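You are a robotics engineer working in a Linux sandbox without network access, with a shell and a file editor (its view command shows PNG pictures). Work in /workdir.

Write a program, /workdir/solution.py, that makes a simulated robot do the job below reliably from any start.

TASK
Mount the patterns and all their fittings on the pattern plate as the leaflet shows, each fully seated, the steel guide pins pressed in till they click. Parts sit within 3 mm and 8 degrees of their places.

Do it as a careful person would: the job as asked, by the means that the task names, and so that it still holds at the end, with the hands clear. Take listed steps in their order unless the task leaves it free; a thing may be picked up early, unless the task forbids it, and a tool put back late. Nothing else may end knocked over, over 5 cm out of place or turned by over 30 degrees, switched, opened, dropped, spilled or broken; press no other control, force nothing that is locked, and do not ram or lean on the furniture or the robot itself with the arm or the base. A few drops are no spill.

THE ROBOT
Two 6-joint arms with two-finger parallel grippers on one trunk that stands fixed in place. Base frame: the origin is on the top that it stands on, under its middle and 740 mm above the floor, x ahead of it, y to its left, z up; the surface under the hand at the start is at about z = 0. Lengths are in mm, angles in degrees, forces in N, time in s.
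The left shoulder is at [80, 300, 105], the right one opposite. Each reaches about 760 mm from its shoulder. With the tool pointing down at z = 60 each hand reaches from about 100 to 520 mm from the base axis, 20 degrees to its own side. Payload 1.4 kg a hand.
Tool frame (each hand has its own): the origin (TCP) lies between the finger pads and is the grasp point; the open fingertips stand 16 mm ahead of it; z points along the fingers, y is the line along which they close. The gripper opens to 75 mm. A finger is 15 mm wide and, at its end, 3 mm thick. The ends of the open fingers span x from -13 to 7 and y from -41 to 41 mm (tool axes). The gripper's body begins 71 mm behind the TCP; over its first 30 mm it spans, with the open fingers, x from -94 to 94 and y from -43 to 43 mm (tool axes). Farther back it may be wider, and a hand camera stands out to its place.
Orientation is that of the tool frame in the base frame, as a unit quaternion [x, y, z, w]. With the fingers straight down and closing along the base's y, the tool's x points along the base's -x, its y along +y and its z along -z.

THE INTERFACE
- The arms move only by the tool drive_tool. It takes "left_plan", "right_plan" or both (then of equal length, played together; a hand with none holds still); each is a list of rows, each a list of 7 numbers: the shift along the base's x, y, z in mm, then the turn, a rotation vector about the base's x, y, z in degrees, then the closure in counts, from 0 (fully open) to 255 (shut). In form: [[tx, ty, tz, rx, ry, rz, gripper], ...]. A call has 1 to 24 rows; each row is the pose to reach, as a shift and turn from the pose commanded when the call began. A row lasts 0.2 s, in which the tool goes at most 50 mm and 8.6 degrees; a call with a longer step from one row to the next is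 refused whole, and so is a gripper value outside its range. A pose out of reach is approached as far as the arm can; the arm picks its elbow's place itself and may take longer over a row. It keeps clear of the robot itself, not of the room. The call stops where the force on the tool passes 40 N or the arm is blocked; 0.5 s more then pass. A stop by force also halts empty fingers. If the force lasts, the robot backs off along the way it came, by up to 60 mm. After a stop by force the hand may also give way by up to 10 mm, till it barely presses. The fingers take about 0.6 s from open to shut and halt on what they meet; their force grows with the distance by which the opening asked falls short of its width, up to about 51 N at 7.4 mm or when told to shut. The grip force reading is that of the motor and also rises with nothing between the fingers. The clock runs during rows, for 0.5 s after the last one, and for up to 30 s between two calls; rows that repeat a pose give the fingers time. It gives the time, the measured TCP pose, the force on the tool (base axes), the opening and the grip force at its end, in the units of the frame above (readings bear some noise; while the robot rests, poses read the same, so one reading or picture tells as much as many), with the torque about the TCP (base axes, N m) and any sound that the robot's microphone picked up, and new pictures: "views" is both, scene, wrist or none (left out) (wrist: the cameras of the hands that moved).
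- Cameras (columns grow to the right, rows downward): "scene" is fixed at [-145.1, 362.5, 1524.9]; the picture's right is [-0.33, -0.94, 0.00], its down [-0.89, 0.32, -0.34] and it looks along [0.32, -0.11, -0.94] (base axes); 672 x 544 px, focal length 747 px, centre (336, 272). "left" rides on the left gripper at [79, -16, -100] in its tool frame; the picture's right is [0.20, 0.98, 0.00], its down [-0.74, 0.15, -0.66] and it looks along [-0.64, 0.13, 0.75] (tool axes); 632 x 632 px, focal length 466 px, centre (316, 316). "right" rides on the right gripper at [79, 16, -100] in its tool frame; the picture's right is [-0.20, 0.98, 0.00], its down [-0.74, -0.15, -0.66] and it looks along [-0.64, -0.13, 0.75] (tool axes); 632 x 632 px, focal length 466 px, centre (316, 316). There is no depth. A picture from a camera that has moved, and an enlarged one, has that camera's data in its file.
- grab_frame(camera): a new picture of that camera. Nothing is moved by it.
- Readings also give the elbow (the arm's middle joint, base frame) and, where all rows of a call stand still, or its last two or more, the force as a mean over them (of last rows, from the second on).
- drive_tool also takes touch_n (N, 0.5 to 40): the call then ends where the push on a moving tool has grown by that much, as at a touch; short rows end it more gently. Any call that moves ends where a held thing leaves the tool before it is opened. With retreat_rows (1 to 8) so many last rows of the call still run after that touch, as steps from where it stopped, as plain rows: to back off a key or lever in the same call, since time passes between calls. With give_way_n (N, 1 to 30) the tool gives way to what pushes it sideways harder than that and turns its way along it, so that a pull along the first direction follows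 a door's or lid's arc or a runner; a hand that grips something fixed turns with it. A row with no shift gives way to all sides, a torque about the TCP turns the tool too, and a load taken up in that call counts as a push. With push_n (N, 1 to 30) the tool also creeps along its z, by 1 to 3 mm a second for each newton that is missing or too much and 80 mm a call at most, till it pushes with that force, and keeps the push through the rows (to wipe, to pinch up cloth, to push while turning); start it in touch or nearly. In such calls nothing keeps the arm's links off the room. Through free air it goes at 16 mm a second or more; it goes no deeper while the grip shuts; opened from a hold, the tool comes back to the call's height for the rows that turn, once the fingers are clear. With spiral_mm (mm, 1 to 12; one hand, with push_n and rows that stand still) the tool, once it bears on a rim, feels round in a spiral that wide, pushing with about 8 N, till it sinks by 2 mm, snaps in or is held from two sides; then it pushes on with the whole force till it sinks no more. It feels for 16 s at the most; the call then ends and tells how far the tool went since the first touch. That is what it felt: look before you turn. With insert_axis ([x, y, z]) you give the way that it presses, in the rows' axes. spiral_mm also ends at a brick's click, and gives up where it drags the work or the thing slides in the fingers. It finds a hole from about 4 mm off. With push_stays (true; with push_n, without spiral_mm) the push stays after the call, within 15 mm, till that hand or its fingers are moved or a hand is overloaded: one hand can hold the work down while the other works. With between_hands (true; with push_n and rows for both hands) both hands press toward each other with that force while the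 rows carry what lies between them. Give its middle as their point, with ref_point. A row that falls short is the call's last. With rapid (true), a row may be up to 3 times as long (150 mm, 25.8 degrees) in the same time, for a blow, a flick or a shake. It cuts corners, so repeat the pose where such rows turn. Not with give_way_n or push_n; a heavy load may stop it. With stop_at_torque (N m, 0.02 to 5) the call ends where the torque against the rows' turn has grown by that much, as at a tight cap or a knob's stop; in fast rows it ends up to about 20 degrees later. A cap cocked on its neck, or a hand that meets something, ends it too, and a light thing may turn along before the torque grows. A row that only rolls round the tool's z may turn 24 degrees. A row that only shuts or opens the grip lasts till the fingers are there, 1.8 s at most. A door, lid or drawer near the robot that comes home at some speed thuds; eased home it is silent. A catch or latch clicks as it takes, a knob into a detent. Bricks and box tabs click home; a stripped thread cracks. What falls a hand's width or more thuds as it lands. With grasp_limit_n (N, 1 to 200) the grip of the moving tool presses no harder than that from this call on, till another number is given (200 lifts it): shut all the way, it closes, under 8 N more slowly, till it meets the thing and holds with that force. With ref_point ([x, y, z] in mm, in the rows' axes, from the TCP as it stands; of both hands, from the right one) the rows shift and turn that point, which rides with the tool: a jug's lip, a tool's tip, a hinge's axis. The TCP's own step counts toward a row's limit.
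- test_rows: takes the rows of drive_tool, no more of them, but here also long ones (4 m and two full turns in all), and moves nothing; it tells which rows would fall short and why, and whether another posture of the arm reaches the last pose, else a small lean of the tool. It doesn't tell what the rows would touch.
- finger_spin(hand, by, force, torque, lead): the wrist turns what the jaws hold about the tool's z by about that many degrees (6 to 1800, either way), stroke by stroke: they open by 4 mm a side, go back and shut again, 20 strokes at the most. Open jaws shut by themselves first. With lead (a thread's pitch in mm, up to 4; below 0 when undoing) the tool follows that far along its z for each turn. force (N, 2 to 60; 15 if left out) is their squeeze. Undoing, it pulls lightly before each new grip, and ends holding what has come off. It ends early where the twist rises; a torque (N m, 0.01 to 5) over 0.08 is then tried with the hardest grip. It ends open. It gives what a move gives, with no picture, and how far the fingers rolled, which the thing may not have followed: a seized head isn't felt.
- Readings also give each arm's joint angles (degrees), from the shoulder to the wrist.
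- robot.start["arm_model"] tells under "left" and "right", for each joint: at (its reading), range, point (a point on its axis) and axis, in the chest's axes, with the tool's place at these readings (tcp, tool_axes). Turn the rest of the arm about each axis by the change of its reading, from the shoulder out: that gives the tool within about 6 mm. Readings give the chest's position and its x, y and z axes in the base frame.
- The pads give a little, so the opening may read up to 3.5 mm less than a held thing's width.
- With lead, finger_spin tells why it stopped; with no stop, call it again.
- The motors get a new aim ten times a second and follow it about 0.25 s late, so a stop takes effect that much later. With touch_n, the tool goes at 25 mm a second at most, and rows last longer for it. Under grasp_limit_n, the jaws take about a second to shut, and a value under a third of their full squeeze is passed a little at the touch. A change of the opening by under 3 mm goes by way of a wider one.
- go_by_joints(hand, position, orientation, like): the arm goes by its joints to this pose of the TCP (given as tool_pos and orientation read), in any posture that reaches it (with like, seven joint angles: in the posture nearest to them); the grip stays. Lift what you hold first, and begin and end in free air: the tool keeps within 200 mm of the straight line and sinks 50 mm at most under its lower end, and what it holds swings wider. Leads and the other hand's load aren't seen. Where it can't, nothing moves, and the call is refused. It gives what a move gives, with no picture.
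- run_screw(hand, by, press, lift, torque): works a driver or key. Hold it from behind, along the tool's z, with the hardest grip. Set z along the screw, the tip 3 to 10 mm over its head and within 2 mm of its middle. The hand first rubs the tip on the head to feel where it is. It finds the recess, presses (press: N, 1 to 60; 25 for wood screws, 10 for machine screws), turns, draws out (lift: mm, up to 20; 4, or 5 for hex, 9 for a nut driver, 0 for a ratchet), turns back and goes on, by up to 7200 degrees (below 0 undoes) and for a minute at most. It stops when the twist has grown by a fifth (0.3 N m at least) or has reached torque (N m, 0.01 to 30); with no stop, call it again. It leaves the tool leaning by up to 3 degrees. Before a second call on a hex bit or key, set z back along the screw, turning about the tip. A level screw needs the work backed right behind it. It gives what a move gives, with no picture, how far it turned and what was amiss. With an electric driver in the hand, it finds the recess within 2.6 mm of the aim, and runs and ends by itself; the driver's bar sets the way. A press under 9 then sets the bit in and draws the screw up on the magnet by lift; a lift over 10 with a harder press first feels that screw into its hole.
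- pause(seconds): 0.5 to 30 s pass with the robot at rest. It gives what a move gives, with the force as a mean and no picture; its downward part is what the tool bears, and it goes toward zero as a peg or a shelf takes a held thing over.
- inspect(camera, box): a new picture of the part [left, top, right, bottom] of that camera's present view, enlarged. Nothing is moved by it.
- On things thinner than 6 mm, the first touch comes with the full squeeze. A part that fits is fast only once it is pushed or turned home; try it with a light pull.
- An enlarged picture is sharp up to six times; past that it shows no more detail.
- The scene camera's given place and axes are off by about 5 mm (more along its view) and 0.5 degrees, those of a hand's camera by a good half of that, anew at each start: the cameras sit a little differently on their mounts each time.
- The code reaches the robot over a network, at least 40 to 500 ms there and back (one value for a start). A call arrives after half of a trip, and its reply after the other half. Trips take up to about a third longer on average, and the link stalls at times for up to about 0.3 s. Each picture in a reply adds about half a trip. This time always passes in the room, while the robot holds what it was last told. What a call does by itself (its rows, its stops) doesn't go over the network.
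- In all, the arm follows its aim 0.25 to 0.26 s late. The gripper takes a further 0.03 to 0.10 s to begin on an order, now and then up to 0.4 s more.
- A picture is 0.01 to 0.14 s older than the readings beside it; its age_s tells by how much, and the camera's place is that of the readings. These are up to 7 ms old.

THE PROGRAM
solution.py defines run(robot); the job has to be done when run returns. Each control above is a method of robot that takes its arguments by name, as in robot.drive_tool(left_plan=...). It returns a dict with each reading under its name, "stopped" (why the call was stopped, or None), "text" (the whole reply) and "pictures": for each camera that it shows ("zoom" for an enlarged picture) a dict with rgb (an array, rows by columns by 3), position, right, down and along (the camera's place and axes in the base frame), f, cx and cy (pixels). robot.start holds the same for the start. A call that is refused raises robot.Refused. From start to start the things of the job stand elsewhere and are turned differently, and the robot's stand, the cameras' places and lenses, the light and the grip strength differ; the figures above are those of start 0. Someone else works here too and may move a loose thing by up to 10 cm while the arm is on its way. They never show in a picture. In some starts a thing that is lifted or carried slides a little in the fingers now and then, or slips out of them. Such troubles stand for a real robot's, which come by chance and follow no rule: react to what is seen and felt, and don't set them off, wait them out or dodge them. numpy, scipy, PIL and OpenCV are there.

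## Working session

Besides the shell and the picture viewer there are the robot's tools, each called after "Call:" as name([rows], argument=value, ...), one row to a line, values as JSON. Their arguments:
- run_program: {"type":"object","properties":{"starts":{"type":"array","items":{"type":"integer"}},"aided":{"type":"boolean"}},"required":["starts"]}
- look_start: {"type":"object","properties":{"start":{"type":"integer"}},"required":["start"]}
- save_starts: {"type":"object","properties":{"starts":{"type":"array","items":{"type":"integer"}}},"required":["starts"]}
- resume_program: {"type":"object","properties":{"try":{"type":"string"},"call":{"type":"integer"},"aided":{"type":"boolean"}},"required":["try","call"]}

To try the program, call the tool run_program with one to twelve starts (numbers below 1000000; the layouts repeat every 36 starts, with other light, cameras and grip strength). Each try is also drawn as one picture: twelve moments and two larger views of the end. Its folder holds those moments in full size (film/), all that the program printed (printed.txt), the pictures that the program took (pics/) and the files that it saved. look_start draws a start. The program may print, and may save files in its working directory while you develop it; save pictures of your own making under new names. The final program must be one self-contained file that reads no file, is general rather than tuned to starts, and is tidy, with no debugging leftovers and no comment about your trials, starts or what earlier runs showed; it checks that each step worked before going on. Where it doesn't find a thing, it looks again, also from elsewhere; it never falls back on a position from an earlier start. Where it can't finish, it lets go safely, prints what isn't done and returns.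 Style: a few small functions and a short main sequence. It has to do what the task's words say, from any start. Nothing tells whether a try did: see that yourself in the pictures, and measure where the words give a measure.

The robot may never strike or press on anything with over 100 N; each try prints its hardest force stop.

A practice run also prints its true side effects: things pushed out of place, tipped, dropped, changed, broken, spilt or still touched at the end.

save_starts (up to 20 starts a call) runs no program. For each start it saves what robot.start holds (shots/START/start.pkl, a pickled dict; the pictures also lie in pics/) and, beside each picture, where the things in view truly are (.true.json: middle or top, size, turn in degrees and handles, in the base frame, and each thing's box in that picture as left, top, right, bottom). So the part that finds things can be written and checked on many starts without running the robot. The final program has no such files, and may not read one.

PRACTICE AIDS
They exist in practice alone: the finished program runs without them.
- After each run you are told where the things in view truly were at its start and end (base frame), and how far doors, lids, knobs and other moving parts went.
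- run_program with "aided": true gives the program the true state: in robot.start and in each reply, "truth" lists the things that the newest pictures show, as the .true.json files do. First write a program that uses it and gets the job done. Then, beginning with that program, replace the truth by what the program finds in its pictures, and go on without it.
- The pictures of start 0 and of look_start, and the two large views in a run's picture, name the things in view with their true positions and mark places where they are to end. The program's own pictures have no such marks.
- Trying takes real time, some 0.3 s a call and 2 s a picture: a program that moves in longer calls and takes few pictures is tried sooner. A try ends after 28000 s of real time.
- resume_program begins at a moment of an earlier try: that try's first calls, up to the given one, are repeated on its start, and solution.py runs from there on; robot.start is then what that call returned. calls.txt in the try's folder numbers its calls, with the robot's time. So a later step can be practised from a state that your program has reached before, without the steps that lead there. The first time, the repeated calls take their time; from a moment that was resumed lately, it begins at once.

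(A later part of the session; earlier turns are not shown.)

View /workdir/v/a.png

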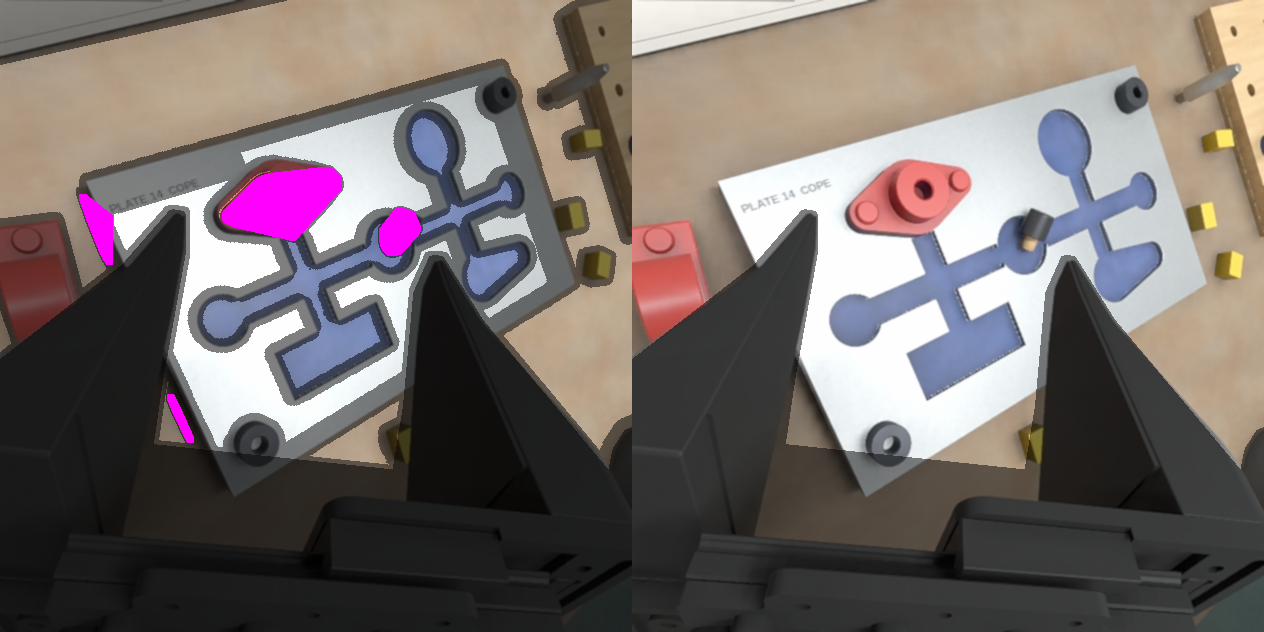

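```bash
cd /workdir; ls; wc -l src/*.py; cat build.sh; cat src/a_geom.py src/b_shapes.py
```

```text
build.sh
dev
mont.py
pics
runs
shots
solution.py
src
start0
v
  107 src/a_geom.py
  205 src/b_shapes.py
  259 src/c_vision.py
  226 src/d_arm.py
   99 src/e_room.py
  214 src/f_survey.py
  284 src/g_find.py
  158 src/h_plan.py
  239 src/i_handle.py
  162 src/j_main.py
 1953 total
#!/bin/bash
# build.sh            final;   build.sh dev/run1.py [snapshot file]   dev
cd /workdir
if [ $# = 0 ]; then cat src/*.py | grep -v '#DBG' > solution.py
else cat src/*.py dev/tap.py dev/main.py $1 > solution.py
  if [ -n "$2" ]; then n=$(basename $2 .pkl | sed 's/snap_//'); echo "RESUME = ($n, '$(base64 -w0 $2)')" >> solution.py; fi
fi
python3 -c "import ast;ast.parse(open('solution.py').read())" && wc -l solution.py
"""Mount the patterns and their fittings on the pattern plate, in the leaflet's order.

Lengths are in mm and angles in degrees. A pose is a 4 x 4 matrix; joints are
(yaw, shoulder, elbow, wrist pitch, wrist swing, roll).
"""
from collections import Counter
from contextlib import suppress
from dataclasses import dataclass, replace
from functools import cache, cached_property
from itertools import chain, islice, product

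import cv2
import numpy as np
from numpy.linalg import inv, norm
from scipy.optimize import least_squares
from scipy.spatial import ConvexHull
from scipy.spatial.transform import Rotation

# ---------------------------------------------------------------- geometry

X, Y, Z = 0, 1, 2


def rot(axis, degrees):
    """Rotation matrices about one axis, for any array of angles."""
    angle = np.radians(degrees)
    i, j = (axis + 1) % 3, (axis + 2) % 3
    R = np.zeros(np.shape(angle) + (3, 3))
    R[..., axis, axis] = 1
    R[..., i, i] = R[..., j, j] = np.cos(angle)
    R[..., j, i], R[..., i, j] = np.sin(angle), -np.sin(angle)
    return R


def pose(p=(0, 0, 0), R=np.eye(3)):
    T = np.zeros(np.broadcast_shapes(np.shape(R)[:-2], np.shape(p)[:-1]) + (4, 4))
    T[..., :3, :3], T[..., :3, 3], T[..., 3, 3] = R, p, 1
    return T


def flat(x, y, z=0, yaw=0):
    return pose((x, y, z), rot(Z, yaw))


def lifted(T, dz):
    return pose(np.multiply.outer(dz, (0, 0, 1))) @ T


def apply(T, points):
    return np.asarray(points, float) @ np.swapaxes(T[..., :3, :3], -1, -2) + T[..., None, :3, 3]


def twist(d):
    """The pose of a shift and a rotation vector."""
    d = np.asarray(d, float)
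    turns = Rotation.from_rotvec(d[..., 3:].reshape(-1, 3), degrees=True).as_matrix()
    return pose(d[..., :3], turns.reshape(d.shape[:-1] + (3, 3)))


def untwist(T):
    return np.concatenate([T[..., :3, 3], Rotation.from_matrix(T[..., :3, :3]).as_rotvec(degrees=True)], -1)


def gap(A, B):
    """Shift and turn from pose A to pose B, in the axes they are given in."""
    return untwist(pose(B[..., :3, 3] - A[..., :3, 3], B[..., :3, :3] @ np.swapaxes(A[..., :3, :3], -1, -2)))


def yaw_of(T):
    return np.degrees(np.arctan2(T[0, 1] * -1, T[1, 1]))


# -------------------------------------------------------------- kinematics

SHOULDER, UPPER_ARM, FOREARM, WRIST, HAND = (20, 0, 105), 264, (-60, 0, 245), 74, (44, 0, 166.3)


def links(q):
    """Poses of upper arm, forearm, wrist and tool in the frame of an arm's foot."""
    q = np.asarray(q, float)
    upper = pose(R=rot(Z, q[..., 0])) @ pose(SHOULDER, rot(Y, q[..., 1]))
    fore = upper @ pose((0, 0, UPPER_ARM), rot(Y, q[..., 2]))
    wrist = fore @ pose(FOREARM, rot(Y, q[..., 3]))
    return upper, fore, wrist, wrist @ pose((0, 0, WRIST), rot(X, q[..., 4]) @ rot(Z, q[..., 5])) @ pose(HAND)


def joints_for(T):
    """Joints that put the tool at T, in the frame of an arm's foot; NaN where it is too far."""
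    R = T[..., :3, :3]
    w = T[..., :3, 3] - R @ HAND
    yaw = np.degrees(np.arctan2(w[..., 1], w[..., 0]))
    M = rot(Z, -yaw) @ R
    pitch = np.arctan2(M[..., 0, 2], M[..., 2, 2]) % (2 * np.pi)
    r = np.hypot(w[..., 0], w[..., 1]) - SHOULDER[0] - WRIST * np.sin(pitch)
    z = w[..., 2] - SHOULDER[2] - WRIST * np.cos(pitch)
    fore = norm(FOREARM)
    cosine = (r * r + z * z - UPPER_ARM ** 2 - fore ** 2) / (2 * UPPER_ARM * fore)
    bend = np.arccos(np.where(abs(cosine) < 1, cosine, np.nan))
    shoulder = np.arctan2(r, z) - np.arctan2(fore * np.sin(bend), UPPER_ARM + fore * np.cos(bend))
    elbow = bend + np.arctan2(-FOREARM[0], FOREARM[2])
    swing, roll = np.arcsin(np.clip(-M[..., 1, 2], -1, 1)), np.arctan2(M[..., 1, 0], M[..., 1, 1])
    return np.degrees(np.stack([np.radians(yaw), shoulder, elbow, pitch - shoulder - elbow, swing, roll], -1))


def pointing(yaw, tilt):
    """Fingers down, leaning by tilt toward the heading yaw, and closing across it."""
    return rot(Z, yaw) @ rot(Y, 180 - np.asarray(tilt))


# ------------------------------------------------------------------ shapes

PLATE_TOP, RECESS_FLOOR, PLAY, RACK_TOP = 20, 14, 0.95, 20
RING = rot(Z, np.arange(0, 360, 10))[:, :, X]


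def circle(x, y, radius, z=0):
    return RING * radius + (x, y, z)


def hull(points):
    return cv2.convexHull(points[:, :2].astype(np.float32), returnPoints=False)[:, 0]


def box(x, y, length, width, corner=0.01):
    """The four corner circles of a rounded rectangle."""
    return [(x + i * (length / 2 - corner), y + j * (width / 2 - corner), corner) for i in (-1, 1) for j in (-1, 1)]


def border(circles, grow=0):
    """The convex outline round some circles, counter-clockwise."""
    points = np.vstack([circle(x, y, r + grow) for x, y, r in circles])
    return points[hull(points)]


def slab(circles, top, bottom=0, bevel=1):
    return np.vstack([border(circles, grow) + (0, 0, z) for grow, z in ((0, bottom), (0, top - bevel), (-bevel, top))])


def lathe(*profile):
    return np.vstack([circle(0, 0, r, z) for r, z in profile])


def arch(radius, width, bottom, top):
    half = circle(0, 0, radius)[:19]
    side = np.vstack([np.c_[half[:, X], half[:, Z], half[:, Y] + top - radius], [(-radius, 0, bottom), (radius, 0, bottom)]])
    return np.vstack([side + (0, y, 0) for y in (-width / 2, width / 2)])


def pin(colour, radius, *profile):
    peg = profile[0][1]
    return Shape(colour, [lathe(*profile), lathe((radius - 1, 0), (radius, 1), (radius, peg))], None, 0, peg)


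@dataclass
class Shape:
    colour: str
    solids: list  # convex point sets, the foot at z = 0
    hole: tuple = None  # x, z and radius of the mouth of its hole
    symmetry: int = 360  # the least turn after which it looks the same; 0 if it is round
    peg: float = 0  # the length of its peg, if it is a pin

    @cached_property
    def corners(self):
        points = np.vstack(self.solids)
        return points[ConvexHull(points).vertices]

    @cached_property
    def faces(self):
        """For each solid, the planes round it."""
        return [np.unique(ConvexHull(solid).equations.round(3), axis=0) for solid in self.solids]

    @cached_property
    def centre(self):
        return (self.corners.min(0) + self.corners.max(0)) / 2

    @cached_property
    def probes(self):
        """Its corners, and points round its foot."""
        foot = self.corners[hull(self.corners[:, :2])] * (1, 1, 0)
        return np.vstack([self.corners[::3], between(foot, *along(foot, 6))[:0 if self.peg else None]])

    @cached_property
    def stances(self):
        """Its poses at rest on a level, with its centre over the origin: upright, and for a pin lying."""
        turns = [np.eye(3)]
        if self.peg:
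            (shoulder, low), (tip, high) = self.solids[0][[0, len(RING)]][:, [X, Z]]
            turns.append(rot(Y, 90 + np.degrees(np.arctan2(shoulder - tip, high - low))))
        return [pose(np.append(-(R @ self.centre)[:2], -(self.corners @ R[Z]).min()), R) for R in turns]


SHAPES = {
    "sprue base": Shape("yellow", [slab([(0, 0, 23)], 25)], (0, 25, 7), 0),
    "runner bar": Shape("yellow", [slab(box(-8.5, 0, 124, 18, 1.2), 20), slab([(53.5, 0, 17)], 23)], (53.5, 23, 7)),
    "gate block": Shape("yellow", [slab(box(0, 0, 18, 26, 1.2), 18, 0, 1.4)], None, 180),
    "flange pattern": Shape("red", [slab([(0, 0, 26), (37, 0, 11), (-37, 0, 11)], 17.7), slab([(0, 0, 19)], 34, 18),
                                    slab([(37, 0, 7.3)], 21, 18), slab([(-37, 0, 7.3)], 21, 18)], (0, 34, 7), 180),
    "wheel pattern": Shape("red", [slab([(0, 0, 28)], 25, 0, 2), slab([(0, 0, 13)], 31, 24)], (0, 31, 7), 0),
    "bearing pattern": Shape("red", [slab(box(0, 0, 92, 36, 1.2), 16), arch(24.3, 28.8, 16, 50),
                                     slab([(36.6, 0, 7)], 20, 16), slab([(-36.6, 0, 7)], 20, 16)], None, 180),
    "lever pattern": Shape("red", [slab([(-22.5, 0, 22), (32.5, 0, 12)], 18), slab([(-22.5, 0, 17)], 31, 18),
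                                   slab([(32.5, 0, 8.2)], 24.5, 18)], (-22.5, 31, 7)),
    "core print": pin("black", 6.2, (11.5, 11), (10.5, 30), (9.5, 31)),
    "sprue pin": pin("green", 6.2, (13.5, 11), (10.5, 80), (9.5, 81)),
    "riser pin": pin("blue", 6.2, (15, 11), (13.5, 53), (11, 59), (6, 61.5), (1, 62)),
    "guide pin": pin("steel", 5, (8, 12), (8, 52), (4, 64)),
    "bush": Shape("black", [slab([(0, 0, 14)], 14.5)], (0, 14.5, 5.7), 0),
    "plate": Shape("white", [slab(box(0, 0, 380, 220), PLATE_TOP, 0, 0)]),
    "rack": Shape("wood", [slab(box(0, 0, 253, 122), RACK_TOP, 0, 0)], None, 180),
    "leaflet": Shape("white", [np.array([(147 * s, y, 263 * s) for s in (k / 20, (k + 1) / 20) for y in (-210, 210)])
                               for k in range(20)] + [slab(box(95, 0, 190, 420), 3, 0, 0)]),
}
RACK_HOLES = [(x, y, RACK_TOP) for x in (-97.5, -32.5, 32.5, 97.5) for y in (-32.5, 32.5)]
BUSHES = [(163, 83), (-163, -83)]

# Where the parts of leaflet steps 2 to 4 lie on the plate: x, y and turn.
RECESSES = [
    ("runner bar", 94.2, 0, 0), ("runner bar", -94.2, 0, 180), ("sprue base", 0, 0, 0),
    ("flange pattern", -78, 62.3, 0), ("wheel pattern", 78, 64.3, 0),
    ("bearing pattern", -78, -54.4, 0), ("lever pattern", 100.5, -58.4, 0),
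    *[("gate block", x, y, 0) for x in (-78, 78) for y in (-22.7, 22.7)],
]
WANTED = Counter(kind for kind, *_ in RECESSES) + Counter({"core print": 3, "sprue pin": 1, "riser pin": 2, "guide pin": 2})


def along(polygon, step):
    """Evenly spaced places on a closed polygon: for each, its side and how far along it lies."""
    lengths = norm(np.roll(polygon, -1, 0) - polygon, axis=1) + 1e-9
    ends = np.cumsum(lengths)
    places = np.arange(step / 2, ends[-1], step)
    side = np.searchsorted(ends, places)
    return side, 1 - (ends[side] - places) / lengths[side]


def between(polygon, side, share):
    return polygon[side] + (np.roll(polygon, -1, 0) - polygon)[side] * share[:, None]


def normals(polygon):
    """Outward normals of the sides of a counter-clockwise polygon."""
    d = (np.roll(polygon, -1, 0) - polygon)[:, :2]
    return np.c_[d[:, Y], -d[:, X]] / (norm(d, axis=1, keepdims=True) + 1e-9)


def outside(polygon, points):
    """About how far the points lie outside a convex polygon; negative inside."""
    n = normals(polygon)
    return (points[:, :2] @ n.T - (n * polygon[:, :2]).sum(1)).max(1)


def recess_edge():
    """Points round the blue recess in the plate's top, and their outward directions."""
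    feet = [apply(flat(x, y, 0, turn), solid[solid[:, Z] == 0])
            for kind, x, y, turn in RECESSES for solid in SHAPES[kind].solids]
    outlines = [border([(x, y, PLAY) for x, y, _ in foot]) for foot in feet if len(foot)]
    points, outward = [], []
    for outline in outlines:
        side, share = along(outline, 3)
        p = between(outline, side, share)
        free = np.all([outside(other, p) > 2 for other in outlines if other is not outline], 0)
        points.append(p[free] + (0, 0, PLATE_TOP))
        outward.append(normals(outline)[side][free])
    return np.vstack(points), np.pad(np.vstack(outward), ((0, 0), (0, 1)))


def rectangle_edge(x, y, length, width, z, step):
    """Points round a level rectangle, and their outward directions."""
    outline = border(box(x, y, length, width))
    side, share = along(outline, step)
    return between(outline, side, share) + (0, 0, z), np.pad(normals(outline)[side], ((0, 0), (0, 1)))


RECESS_EDGE, RECESS_OUTWARD = recess_edge()
PLATE_RIM, PLATE_OUTWARD = rectangle_edge(0, 0, 380, 220, PLATE_TOP, 3)
LETTERING = slab(box(-140, 99, 80, 10), PLATE_TOP + 1, PLATE_TOP)


@dataclass(eq=False)
class Thing:
    kind: str
    pose: np.ndarray
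    floor: float = -10  # what lies below this height is sunk into something
    score: float = 0

    @property
    def shape(self):
        return SHAPES[self.kind]

    @property
    def solids(self):
        return [apply(self.pose, solid) for solid in self.shape.solids]

    @property
    def middle(self):
        return apply(self.pose, [self.shape.centre])[0]

    @property
    def corners(self):
        return apply(self.pose, self.shape.corners)


def block(xs, ys, z):
    return [(x, y, z) for x in xs for y in ys]


def gripper_solids(opening):
    """The fingers and the body of a gripper in its tool frame, as pairs of rectangles."""
    cuts = [(16, -9, 3), (-12, -32, 8), (-59, -90, 25)]
    fingers = [[block((back, 5), (side * opening / 2, side * (opening / 2 + thick)), z) for z, back, thick in pair]
               for side in (-1, 1) for pair in (cuts[:2], cuts[1:])]
    half = max(45, opening / 2 + 32)
    return np.array(fingers + [[block((-100, 6), (-half, half), z) for z in (-59, -95)]], float)
```

```bash
cd /workdir; cat src/c_vision.py src/d_arm.py
```

```text
# ------------------------------------------------------------------ vision


def tint(rgb, colour):
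    """How strongly pixels show a colour: about 0 for the table, 1 or more for a part."""
    r, g, b = np.moveaxis(np.log(rgb + 8), -1, 0)
    if colour == "red":
        return (r - g - 0.3) / 0.6
    if colour == "yellow":
        return (g - b - 0.3) / 0.7
    if colour == "blue":
        return (b - r + 0.1) / 0.5
    if colour == "green":
        return (g - r + 0.1) / 0.7
    if colour == "black":
        return -r
    if colour == "wood":
        return 2 * r - b
    return g + (b - r)


class View:
    """A picture with the true pose of its camera."""

    def __init__(self, picture, camera):
        self.rgb = cv2.GaussianBlur(picture["rgb"].astype(np.float32), (0, 0), 0.7)
        self.focal, self.centre = picture["f"], np.array([picture["cx"], picture["cy"]]) - 0.5
        self.camera = camera
        self.open = np.ones(self.rgb.shape[:2], np.uint8)

    def local(self, points):
        return (points - self.camera[:3, 3]) @ self.camera[:3, :3]

    def pixels(self, local):
        return self.centre + self.focal * local[..., :2] / np.maximum(local[..., 2:], 5)

    def project(self, points):
        return self.pixels(self.local(points))

    def ground(self, uv, z):
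        """Where the rays of these pixels meet the level z."""
        rays = np.insert((np.asarray(uv) - self.centre) / self.focal, 2, 1, -1) @ self.camera[:3, :3].T
        return self.camera[:3, 3] + rays * (z - self.camera[Z, 3]) / np.minimum(rays[..., 2:], -1e-3)

    def paint(self, image, solids, value, margin=0):
        for solid in solids:
            local = self.local(solid.reshape(-1, 3))
            ahead, behind = local[local[:, Z] > 20], local[local[:, Z] <= 20, None]
            if len(ahead):
                cut = ahead + (behind - ahead) * (20 - ahead[:, Z:]) / (behind - ahead)[..., Z:]
                uv = self.pixels(np.vstack([ahead, *cut])).clip(-8000, 8000)
                corners = np.round(uv[hull(uv)] * 4).astype(np.int32)
                cv2.fillConvexPoly(image, corners, value, shift=2)
                if margin:
                    cv2.polylines(image, [corners], True, value, 2 * margin, shift=2)
        return image


def read(image, uv, smooth=cv2.INTER_NEAREST):
    """The image's values at these pixels; 0 beyond its edge."""
    flat_uv = uv.reshape(-1, uv.shape[-2], 2).astype(np.float32)
    return cv2.remap(image, flat_uv, None, smooth).reshape(uv.shape[:-1] + image.shape[2:])


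@dataclass
class Edges:
    points: np.ndarray  # in the thing's own frame
    outward: np.ndarray  # in the picture
    coloured: np.ndarray  # whether the thing's colour ends there


def part_edges(view, thing):
    """A thing's silhouette and its bore, without the rims of tops that are seen so flat that they mirror."""
    shape, eye = thing.shape, (inv(thing.pose) @ view.camera)[:3, 3]
    curves = shape.solids + ([circle(shape.hole[0], 0, shape.hole[2], shape.hole[1] - 0.5)] if shape.hole else [])
    pixels = [view.project(apply(thing.pose, curve)) for curve in curves]
    orders = [hull(uv) for uv in pixels]
    polygons = [uv[order] for uv, order in zip(pixels, orders)]
    rows = []
    for k, polygon in enumerate(polygons):
        side, share = along(polygon, np.clip(np.ptp(polygon, axis=0).max() / 30, 1.5, 4))
        solid = k < len(shape.solids)
        free = np.ones(len(side), bool)
        for j in range(len(shape.solids) * solid):
            free &= (j == k) | (outside(polygons[j], between(polygon, side, share)) > 1)
        coloured = solid and shape.colour != "steel" and (k == 0 or shape.hole is not None or shape.symmetry > 0)
        points = between(curves[k][orders[k]], side, share)
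        steepness = (eye - points)[:, Z] / norm(eye - points, axis=1)
        free &= (abs(steepness - 0.22) > 0.22) | (points[:, Z] < curves[k][:, Z].max() - 1.6)
        rows.append(np.c_[points, normals(polygon)[side], np.full(len(side), coloured)][free])
    rows = np.vstack(rows)
    rows = rows[apply(thing.pose, rows[:, :3])[:, Z] > thing.floor]
    return Edges(rows[:, :3], rows[:, 3:5], rows[:, 5] > 0)


def plate_edges(view, plate):
    """The recess and the rim of the plate's top."""
    points, outward = np.vstack([RECESS_EDGE, PLATE_RIM[::2]]), np.vstack([RECESS_OUTWARD, PLATE_OUTWARD[::2]])
    tangent = view.project(apply(plate.pose, points + outward @ rot(Z, 90))) - view.project(apply(plate.pose, points))
    tangent /= norm(tangent, axis=1, keepdims=True) + 1e-9
    return Edges(points, np.c_[tangent[:, Y], -tangent[:, X]], np.arange(len(points)) < len(RECESS_EDGE))


def edge_offsets(view, uv, edges, colour, reach):
    """How far outward the picture's edge lies from each pixel, and whether there is one."""
    steps = np.arange(-reach - 3, reach + 3.1, 0.5)
    profile = read(view.rgb, uv[:, None] + edges.outward[:, None] * steps[:, None], cv2.INTER_LINEAR)
    light = (profile + 30) ** 2.3
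    slope = 43 * norm(np.gradient(light, axis=1), axis=2) / light.mean((1, 2))[:, None]
    shade = tint(profile, colour)
    ends = np.clip((np.roll(shade, 5, 1) - np.roll(shade, -5, 1)) / 0.4, 0, 1)
    peak = (slope >= np.roll(slope, 1, 1)) & (slope >= np.roll(slope, -1, 1)) & (abs(steps) <= reach)
    worth = peak * np.minimum(slope, 4) * np.where(edges.coloured[:, None], ends, 1)
    best = (worth * np.exp(-(steps / reach) ** 2)).argmax(1).clip(1, len(steps) - 2)
    before, at, after = (slope[np.arange(len(uv)), best + k] for k in (-1, 0, 1))
    offset = steps[best] + 0.5 * np.clip((before - after) / (2 * (before - 2 * at + after) - 1e-6), -1, 1)
    return offset, worth[np.arange(len(uv)), best] > 1


def unhidden(view, thing, others):
    """A map of where a thing's outline is hidden (0), has its own colour behind it (1), or stands out (2)."""
    others, mask = [t for t in others if t is not thing], 2 * view.open
    view.paint(mask, [solid for t in others if t.shape.colour == thing.shape.colour for solid in t.solids], 1)
    points = np.vstack([view.camera[:3, 3], np.maximum(thing.corners, (-np.inf, -np.inf, thing.floor))])
    for other in others:
        local = np.insert(apply(inv(other.pose), points), 3, 1, 1)
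        view.paint(mask, [solid for solid, faces in zip(other.solids, other.shape.faces) if (local @ faces.T).min(0).max() < -2], 0)
    return cv2.erode(mask * view.open, np.ones((5, 5)), borderValue=0)


def edge_pulls(view, thing, visible, reach, axes):
    """For each visible point of a thing's outline: how a move of the thing shifts it, and where the edge lies."""
    edges = (plate_edges if thing.kind == "plate" else part_edges)(view, thing)
    points = apply(thing.pose, edges.points)
    if not len(points):
        return np.zeros((0, 10))
    uv, local = view.project(points), view.local(points)
    sight = read(visible, uv)
    edges.coloured &= sight == 2
    offset, found = edge_offsets(view, uv, edges, "blue" if thing.kind == "plate" else thing.shape.colour, reach)
    counted = edges.coloured | (thing.shape.colour == "steel")
    pull = np.c_[edges.outward, -(edges.outward * local[:, :2]).sum(1) / local[:, Z]] * view.focal / local[:, 2:]
    pull = pull @ view.camera[:3, :3].T @ axes[:3, :3]
    rows = np.c_[pull, np.radians(np.cross(apply(inv(axes), points), pull)), offset, found & (counted | (reach < 6)),
                 counted, np.maximum(1, 0.5 * view.focal / local[:, Z])]
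    return rows[(sight > 0) & (local[:, Z] > 30)]


@dataclass
class Fit:
    move: np.ndarray
    count: int  # points of the outline that lie on an edge in the picture
    misses: int  # points that should do so, but don't
    spread: np.ndarray  # covariance of shift and turn

    @property
    def share(self):
        return self.count / max(self.count + self.misses, 1)


def fit(view, things, sigma, reach, axes=None, others=()):
    """The move that puts the outlines of some things, together, onto the edges in the picture.

    sigma tells how far they may be off, as shift and turn in the frame `axes`.
    """
    axes = pose(things[0].middle) if axes is None else axes
    masks = [unhidden(view, thing, others) for thing in things]
    prior, moved, move = np.diag(1 / np.square(sigma, dtype=float)), np.zeros(6), np.eye(4)
    for reach in [*np.geomspace(reach, 2, 2 + int(np.log2(reach))), 2]:
        rows = np.vstack([edge_pulls(view, replace(t, pose=move @ t.pose), m, reach, axes) for t, m in zip(things, masks)])
        if len(rows) < 8:
            return Fit(np.eye(4), 0, 0, inv(prior))
        J, (offset, found, counted, tolerance) = rows[:, :6], rows[:, 6:].T
        step = np.zeros(6)
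        for scale in np.maximum(reach / np.array([1, 2, 3, 4, 4]), 0.6):
            weight = found / (1 + ((offset - J @ step) / scale) ** 2) ** 2 / (2 * scale) ** 2
            information = J.T @ (J * weight[:, None]) + prior
            step = np.linalg.solve(information, J.T @ (weight * offset) - prior @ moved)
        moved += step
        move = axes @ twist(moved) @ inv(axes)
    on_edge = found * (abs(offset - J @ step) < tolerance)
    return Fit(move, int(on_edge @ counted), int((1 - on_edge) @ counted), inv(information))


def best_fit(view, thing, starts, sigma, reach, axes=None, others=()):
    """The best of the fits of a thing that begin with one of some moves; of like ones the first."""
    others, fits = [t for t in others if t is not thing], []
    for start in starts:
        found = fit(view, [replace(thing, pose=start @ thing.pose)], sigma, reach, axes, others)
        fits.append(replace(found, move=found.move @ start))
    return fits[np.argmax([f.share * min(f.count / 40, 1) - 0.03 * (k > 0) for k, f in enumerate(fits)])]


def along_sight(view, thing, distances):
    """Shifts that bring a thing nearer to the camera."""
    ray = view.camera[:3, 3] - thing.middle
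    return pose(np.outer(distances, ray / norm(ray)))


def contrast(view, image, poses, inner, outer):
    """For each pose, by how much the image is higher at the inner points than at the outer ones."""
    scores = []
    for chunk in np.array_split(poses, 1 + len(poses) // 2000):
        within, beyond = (view.project(apply(chunk, points)) for points in (inner, outer))
        steps = (read(image, within) - read(image, beyond)).clip(-0.6, 0.6)
        scores.append((steps * read(view.open, within) * read(view.open, beyond)).mean(1))
    return np.concatenate(scores)


def recess_match(view, poses):
    blue = cv2.GaussianBlur(tint(view.rgb, "blue").clip(0, 1), (0, 0), 2)
    return contrast(view, blue, poses, *((RECESS_EDGE + RECESS_OUTWARD * d)[::4] for d in (-5, 6)))


def leaflet_match(view, poses):
    slope = pose(R=rot(Y, -60.8))
    edge, outward = rectangle_edge(150, 0, 300, 420, 0, 30)
    return contrast(view, tint(view.rgb, "white"), poses, *(apply(slope, edge + outward * d) for d in (-9, 9)))


def grid(*ranges):
    """All combinations of values from the ranges, each given as first, last and step."""
    return np.stack(np.meshgrid(*[np.arange(a, b + step / 2, step) for a, b, step in ranges]), -1).reshape(-1, len(ranges))


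def best_place(view, kind, match, guesses):
    """The thing at the best of some guesses (x, y, turn), refined."""
    for finer in (np.zeros((1, 3)), grid((-14, 14, 2), (-14, 14, 2), (-4, 4, 1))):
        guesses = guesses + finer
        poses = pose(np.insert(guesses[:, :2], 2, 0, 1), rot(Z, guesses[:, 2]))
        scores = match(view, poses)
        guesses = guesses[[scores.argmax()]]
    return Thing(kind, poses[scores.argmax()], score=scores.max())


def find_plate(view):
    """The plate's rough pose, sought round the blue in the picture."""
    places = np.insert(grid((150, 620, 8), (-600, 600, 8)), 2, PLATE_TOP, 1)
    blue = read(tint(view.rgb, "blue") * view.open, view.project(places))
    places = places[np.argsort(-blue)[:500], :2]
    return best_place(view, "plate", recess_match, np.array([(x, y, yaw) for x, y in places for yaw in range(0, 360, 5)]))


def find_leaflet(view):
    return best_place(view, "leaflet", leaflet_match, grid((450, 750, 12), (-600, 600, 12), (-24, 24, 4)))


def find_table(view):
    """How far the wooden top reaches: lowest and highest x and y."""
    xs, ys = np.arange(-400, 1300, 10), np.arange(-1400, 1400, 10)
    uv = view.project(np.stack(np.broadcast_arrays(xs[:, None], ys, 0), -1))
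    chroma = np.diff(np.log(read(view.rgb, uv) + 8), axis=2)
    near = chroma[(xs > 0) & (xs < 500)][:, abs(ys) < 400].reshape(-1, 2)
    wood = norm(chroma - np.median(near[near.sum(1) < -0.25], 0), axis=2) < 0.11
    wood = cv2.morphologyEx(wood.astype(np.uint8), cv2.MORPH_OPEN, np.ones((3, 3)))
    spans = [values[wood.sum(axis) > 18] for values, axis in ((xs, 1), (ys, 0))]
    return np.array([max(np.split(span, 1 + np.flatnonzero(np.diff(span) > 250)), key=len)[[0, -1]] for span in spans]).T


# -------------------------------------------------------------------- arms

STIFFNESS = np.array([1.4, 1.4, 1.4, 0.175, 0.175, 0.175])  # of the joints, in N m per degree
TREMBLE = np.array([0.5, 1.2, -1.7, 1.1, 0.6, 0.6])  # a swing of the aim that breaks their friction
TUCKED = np.array([0, -20, 85, 70, 0, 0])
FOLDED = np.array([0, -30, 75, 75, 0, 0])
SAFE_FOLD, MOST_FOLD = 163, 188  # between these, the hand may or may not meet its own arm
WIDE_OPEN = 75
RANDOM = np.random.default_rng(0)


class Failure(Exception):
    """A step did not work; it may be tried again."""


class OutOfReach(Failure):
    """A move ended early, at a joint's limit or close to the robot's own body."""


def camera_pose(picture):
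    axes = np.array([picture["right"], picture["down"], picture["along"]]).T
    return pose(picture["position"], Rotation.from_matrix(axes).as_matrix())


def column(x, y, radius, bottom, top):
    return lathe((radius, bottom), (radius, top))[::3] + (x, y, 0)


def fold(q):
    """How far the hand is folded back toward its own arm."""
    return q[..., 2] + 0.42 * q[..., 3] + 9 * np.cos(np.radians(q[..., 5]))


class Arm:
    """One arm, with the errors of its foot, its joints and its camera mount as far as they are known."""

    def __init__(self, robot, name):
        self.robot, self.name = robot, name
        self.side = 1 if name == "left" else -1
        self.foot = pose((60, 300 * self.side, 0))
        self.low = np.array([-160 - 12 * self.side, -88, 24, -87, -87, -117])
        self.high = np.array([160 - 12 * self.side, 116, 173, 87, 87, 117])
        self.shunned = []  # joint settings of moves that have not worked
        model = robot.start["arm_model"][name]
        tool = pose(np.add(model["tcp"], robot.start["chest position"]), np.transpose(model["tool_axes"]))
        self.lens = robot.start["pictures"][name]
        self.mount = twist(untwist(inv(tool) @ camera_pose(self.lens)))
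        self.errors = np.zeros(18)
        self.note(robot.start)
        self.aim, self.rest, self.opening = self.q, self.q, WIDE_OPEN
        self.held = None  # the thing in the hand
        self.taken = self.hold = np.eye(4)  # its pose in the tool frame: as it was taken, and as last seen
        self.proof = 0  # on how many points of its outline that rests

    def note(self, reply):
        a, s = reply[self.name + "_joint angles"], self.side
        self.q = np.array([-s * a[0], a[1], a[3], a[4], s * (90 - a[5]), -s * a[6]])
        self.refine(pose(reply[self.name + "_tool_pos"], links(self.q)[3][:3, :3]))
        self.width = reply[self.name + "_grip_width"]
        self.reply = reply

    def refine(self, tool):
        """Work out the joints from a reading of the tool's pose, which is finer than their own."""
        q = joints_for(inv(self.foot) @ tool)
        self.q = self.q if np.isnan(q).any() else q

    def frames(self, q, errors=None):
        errors = self.errors if errors is None else errors
        return [self.foot @ twist(errors[:6]) @ T for T in links(q + errors[6:12])]

    def tool(self, q=None):
        return self.frames(self.q if q is None else q)[3]

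    def camera(self, q, errors=None):
        errors = self.errors if errors is None else errors
        return self.frames(q, errors)[3] @ self.mount @ twist(errors[12:])

    def joints(self, T, spare=3):
        """Joint readings at which the tool is truly at T; NaN where it can't be."""
        q = joints_for(inv(self.foot @ twist(self.errors[:6])) @ T) - self.errors[6:12]
        return np.where((self.leeway(q) > spare).all(-1, keepdims=True), q, np.nan)

    def leeway(self, q):
        """How far each joint is from its limit, then how far the fold is, and the wrist from the foot's axis."""
        wrist = np.sin(np.radians(np.cumsum(q[..., 1:4], -1) - (0, 13.8, 0))) @ (UPPER_ARM, norm(FOREARM), WRIST)
        return np.concatenate([np.minimum(q - self.low, self.high - q), np.stack([MOST_FOLD - fold(q), (wrist - 15) / 3], -1)], -1)

    def strain(self, point):
        """How far a point lies from the middle of the arm's reach."""
        return 0 if point is None else abs(norm((point - self.foot[:3, 3])[:2]) - 300)

    def above(self, T, height, straight=15):
        """A tool pose over T: straight up at first, then drawn back if the hand leans, and eased if the wrist is at its end."""
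        T = pose(T[..., :3, Z] * (1, 1, 0) * -0.6 * max(height - straight, 0) + (0, 0, height)) @ T
        q = np.nan_to_num(joints_for(inv(self.foot @ twist(self.errors[:6])) @ T) - self.errors[6:12])
        ease = np.clip(3 * (q[..., 3] - self.high[3] + 4.5), 0, 0.6 * height)
        return pose(T[..., :3, 3], rot(Z, q[..., 0]) @ rot(Y, -ease) @ rot(Z, -q[..., 0]) @ T[..., :3, :3])

    def may_fold(self, way, spare):
        """Ask the robot whether the arm can go through these joint settings, with its elbow bent a little more."""
        way = way * (0, 1, 1, 1, 1, 1) + (self.aim[0], 0, spare, 0, 0, 0)
        corners = np.array([self.aim, way[0]])
        lead = [corners[0], *(corners - (0, 0, 0, 15, 0, 0) - np.outer(corners[:, 2] > 100, (0, 0, 20, 0, 0, 0))), way[0]]
        rows = np.vstack([blend(lead, np.r_[0.5, np.linspace(1, 2, 15), 2.4, 2.8]), way])
        with suppress(self.robot.Refused):
            return "fall short" not in self.robot.test_rows(**self.rows(rows))["text"]
        return False

    def rows(self, path):
        closure = np.clip(3.4 * (WIDE_OPEN - self.opening), 0, 255)
        return {self.name + "_plan": np.c_[gap(links(self.aim)[3], links(path)[3]), np.full(len(path), closure)].tolist()}

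    def solids(self, q):
        """Rough solids round the arm, for what it hides and what it may bump; all but the last four are its upper arm."""
        upper, fore, wrist, tool = self.frames(q)
        return [*(apply(upper, column(0, 0, 46, z, z + 58)) for z in range(-45, 300, 58)), apply(fore, column(-35, 0, 62, -35, 270)),
                apply(wrist, column(0, 0, 50, -30, 95)), apply(tool, column(-44, 0, 36, -200, -95)),
                apply(tool, column(88, -18 * self.side, 20, -132, -96))]

    def drive(self, path):
        """Send the joints through the path, a row for each entry."""
        for first in range(0, len(path), 24):
            rows = path[first:first + 24]
            try:
                self.note(self.robot.drive_tool(**self.rows(rows)))
            except self.robot.Refused as refusal:
                raise Failure("the robot refused a move") from refusal
            stopped, short = self.reply["stopped"], "out of reach" in self.reply["text"]
            self.aim = self.q if stopped or short else rows[-1]
            if self.held and (self.width < 6 or "left the tool" in str(stopped)):
                raise Failure("it slipped out of the fingers")
            if short:
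                raise OutOfReach("the hand can't reach there")
            if stopped and "left the tool" not in stopped:
                raise Failure("the arm met something")

    def follow(self, *legs, speed=40, rest=2):
        """Run along joint paths one after the other, easing in and out of each."""
        rows, start = [], self.aim
        for leg in legs:
            leg = np.vstack([start, leg])
            dense = blend(leg, np.linspace(0, len(leg) - 1, 200))
            T = links(dense)[3]
            steps = gap(T[:-1], T[1:])
            loads = [norm(steps[:, :3], axis=1) / speed, norm(steps[:, 3:], axis=1) / 7, abs(np.diff(dense, axis=0)).max(1) / 7]
            effort = np.cumsum(np.r_[0, np.max(loads, 0) + 1e-6])
            ramp = np.arange(int(effort[-1] + 1.2) + (2 if effort[-1] > 1 else 0))
            pace = np.minimum(np.minimum(ramp, ramp[::-1]) + 1, 3)
            rows.append(blend(dense, np.interp(np.cumsum(pace) / pace.sum() * effort[-1], effort, np.arange(200))))
            start = leg[-1]
        self.drive(np.vstack(rows + [start] * rest))

    def line(self, T, shares):
        """Joints on the straight way from the aim to T."""
        here = self.tool(self.aim)
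        steps = gap(here, T) * shares[:, None]
        path = self.joints(pose(here[:3, 3] + steps[:, :3], twist(steps)[:, :3, :3] @ here[:3, :3]), 0)
        if np.isnan(path).any():
            raise OutOfReach("the hand can't reach there")
        return path

    def glide(self, *poses):
        """Move the tool straight through some poses."""
        for T in poses:
            self.follow(self.line(T, np.linspace(0.2, 1, 5)), rest=0)

    def withdraw(self):
        """Lift the tool a little: straight up where the arm can, else by folding it."""
        try:
            self.glide(lifted(self.tool(), 30))
        except Failure:
            self.follow(self.q + (TUCKED - self.q) * (0, 0.12, 0.04, 0.06, 0, 0))

    def creep(self, T, moving=3, strong=2, fading=10):
        """Move the tool to T over some rows, with a tremble that is strong at first and then fades."""
        rows = np.arange(strong + fading)
        swing = (-1) ** rows * np.interp(rows, (strong, rows[-1]), (1, 0))
        for size in (1, 0.5, 0.2):
            with suppress(OutOfReach):
                return self.drive(self.line(T, np.minimum((rows + 1) / moving, 1)) + np.outer(size * swing, TREMBLE))
        raise OutOfReach("the hand can't reach there")

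    def settle(self, T, tolerance, tries=3):
        """Creep to T in free air, and learn from where the arm comes to rest how far it sags."""
        for _ in range(tries):
            self.creep(T)
            miss = gap(self.tool(), T)
            print("      settle", miss)  #DBG
            self.aim = self.aim + (self.q - self.aim) * (0.9 if norm(miss[:3]) > 2 else 0.6)
            if norm(miss[:3] * (1, 1, 0.7)) < tolerance:
                return

    def pressing(self, T, point, force):
        """The aim with which the tool, held up at T, presses straight down at a point."""
        q = self.joints(T, 0)
        levers = (apply(self.tool(q + 0.01 * np.eye(6)) @ inv(T), [point])[:, 0, Z] - point[Z]) / np.radians(10)
        return self.tool(q - force * levers / STIFFNESS)

    def grip(self, opening):
        self.opening = opening
        self.drive(np.array([self.aim] * 2))

    def blank_view(self, q):
        """What the open hand's camera would have before it with these joints, but for the picture."""
        view = View(self.lens, self.camera(q))
        view.paint(view.open, apply(self.tool(q), gripper_solids(WIDE_OPEN)), 0)
        return view

    def look(self, others=()):
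        """A picture of the hand's camera, in which the robot itself is masked."""
        picture = self.robot.grab_frame(camera=self.name)["pictures"][self.name]
        self.refine(camera_pose(picture) @ inv(self.mount))
        view = View(picture, self.camera(self.q))
        view.arm, view.q = self, self.q
        if self.held:
            self.held.pose = self.tool() @ self.hold
        view.paint(view.open, apply(self.tool(), gripper_solids(self.width)), 0, 3)
        view.paint(view.open, self.solids(self.q)[:-4] + list(others), 0)
        return view


def blend(path, at):
    """Points of a path at fractional indices."""
    return np.stack([np.interp(at, np.arange(len(path)), values) for values in np.transpose(path)], -1)
```

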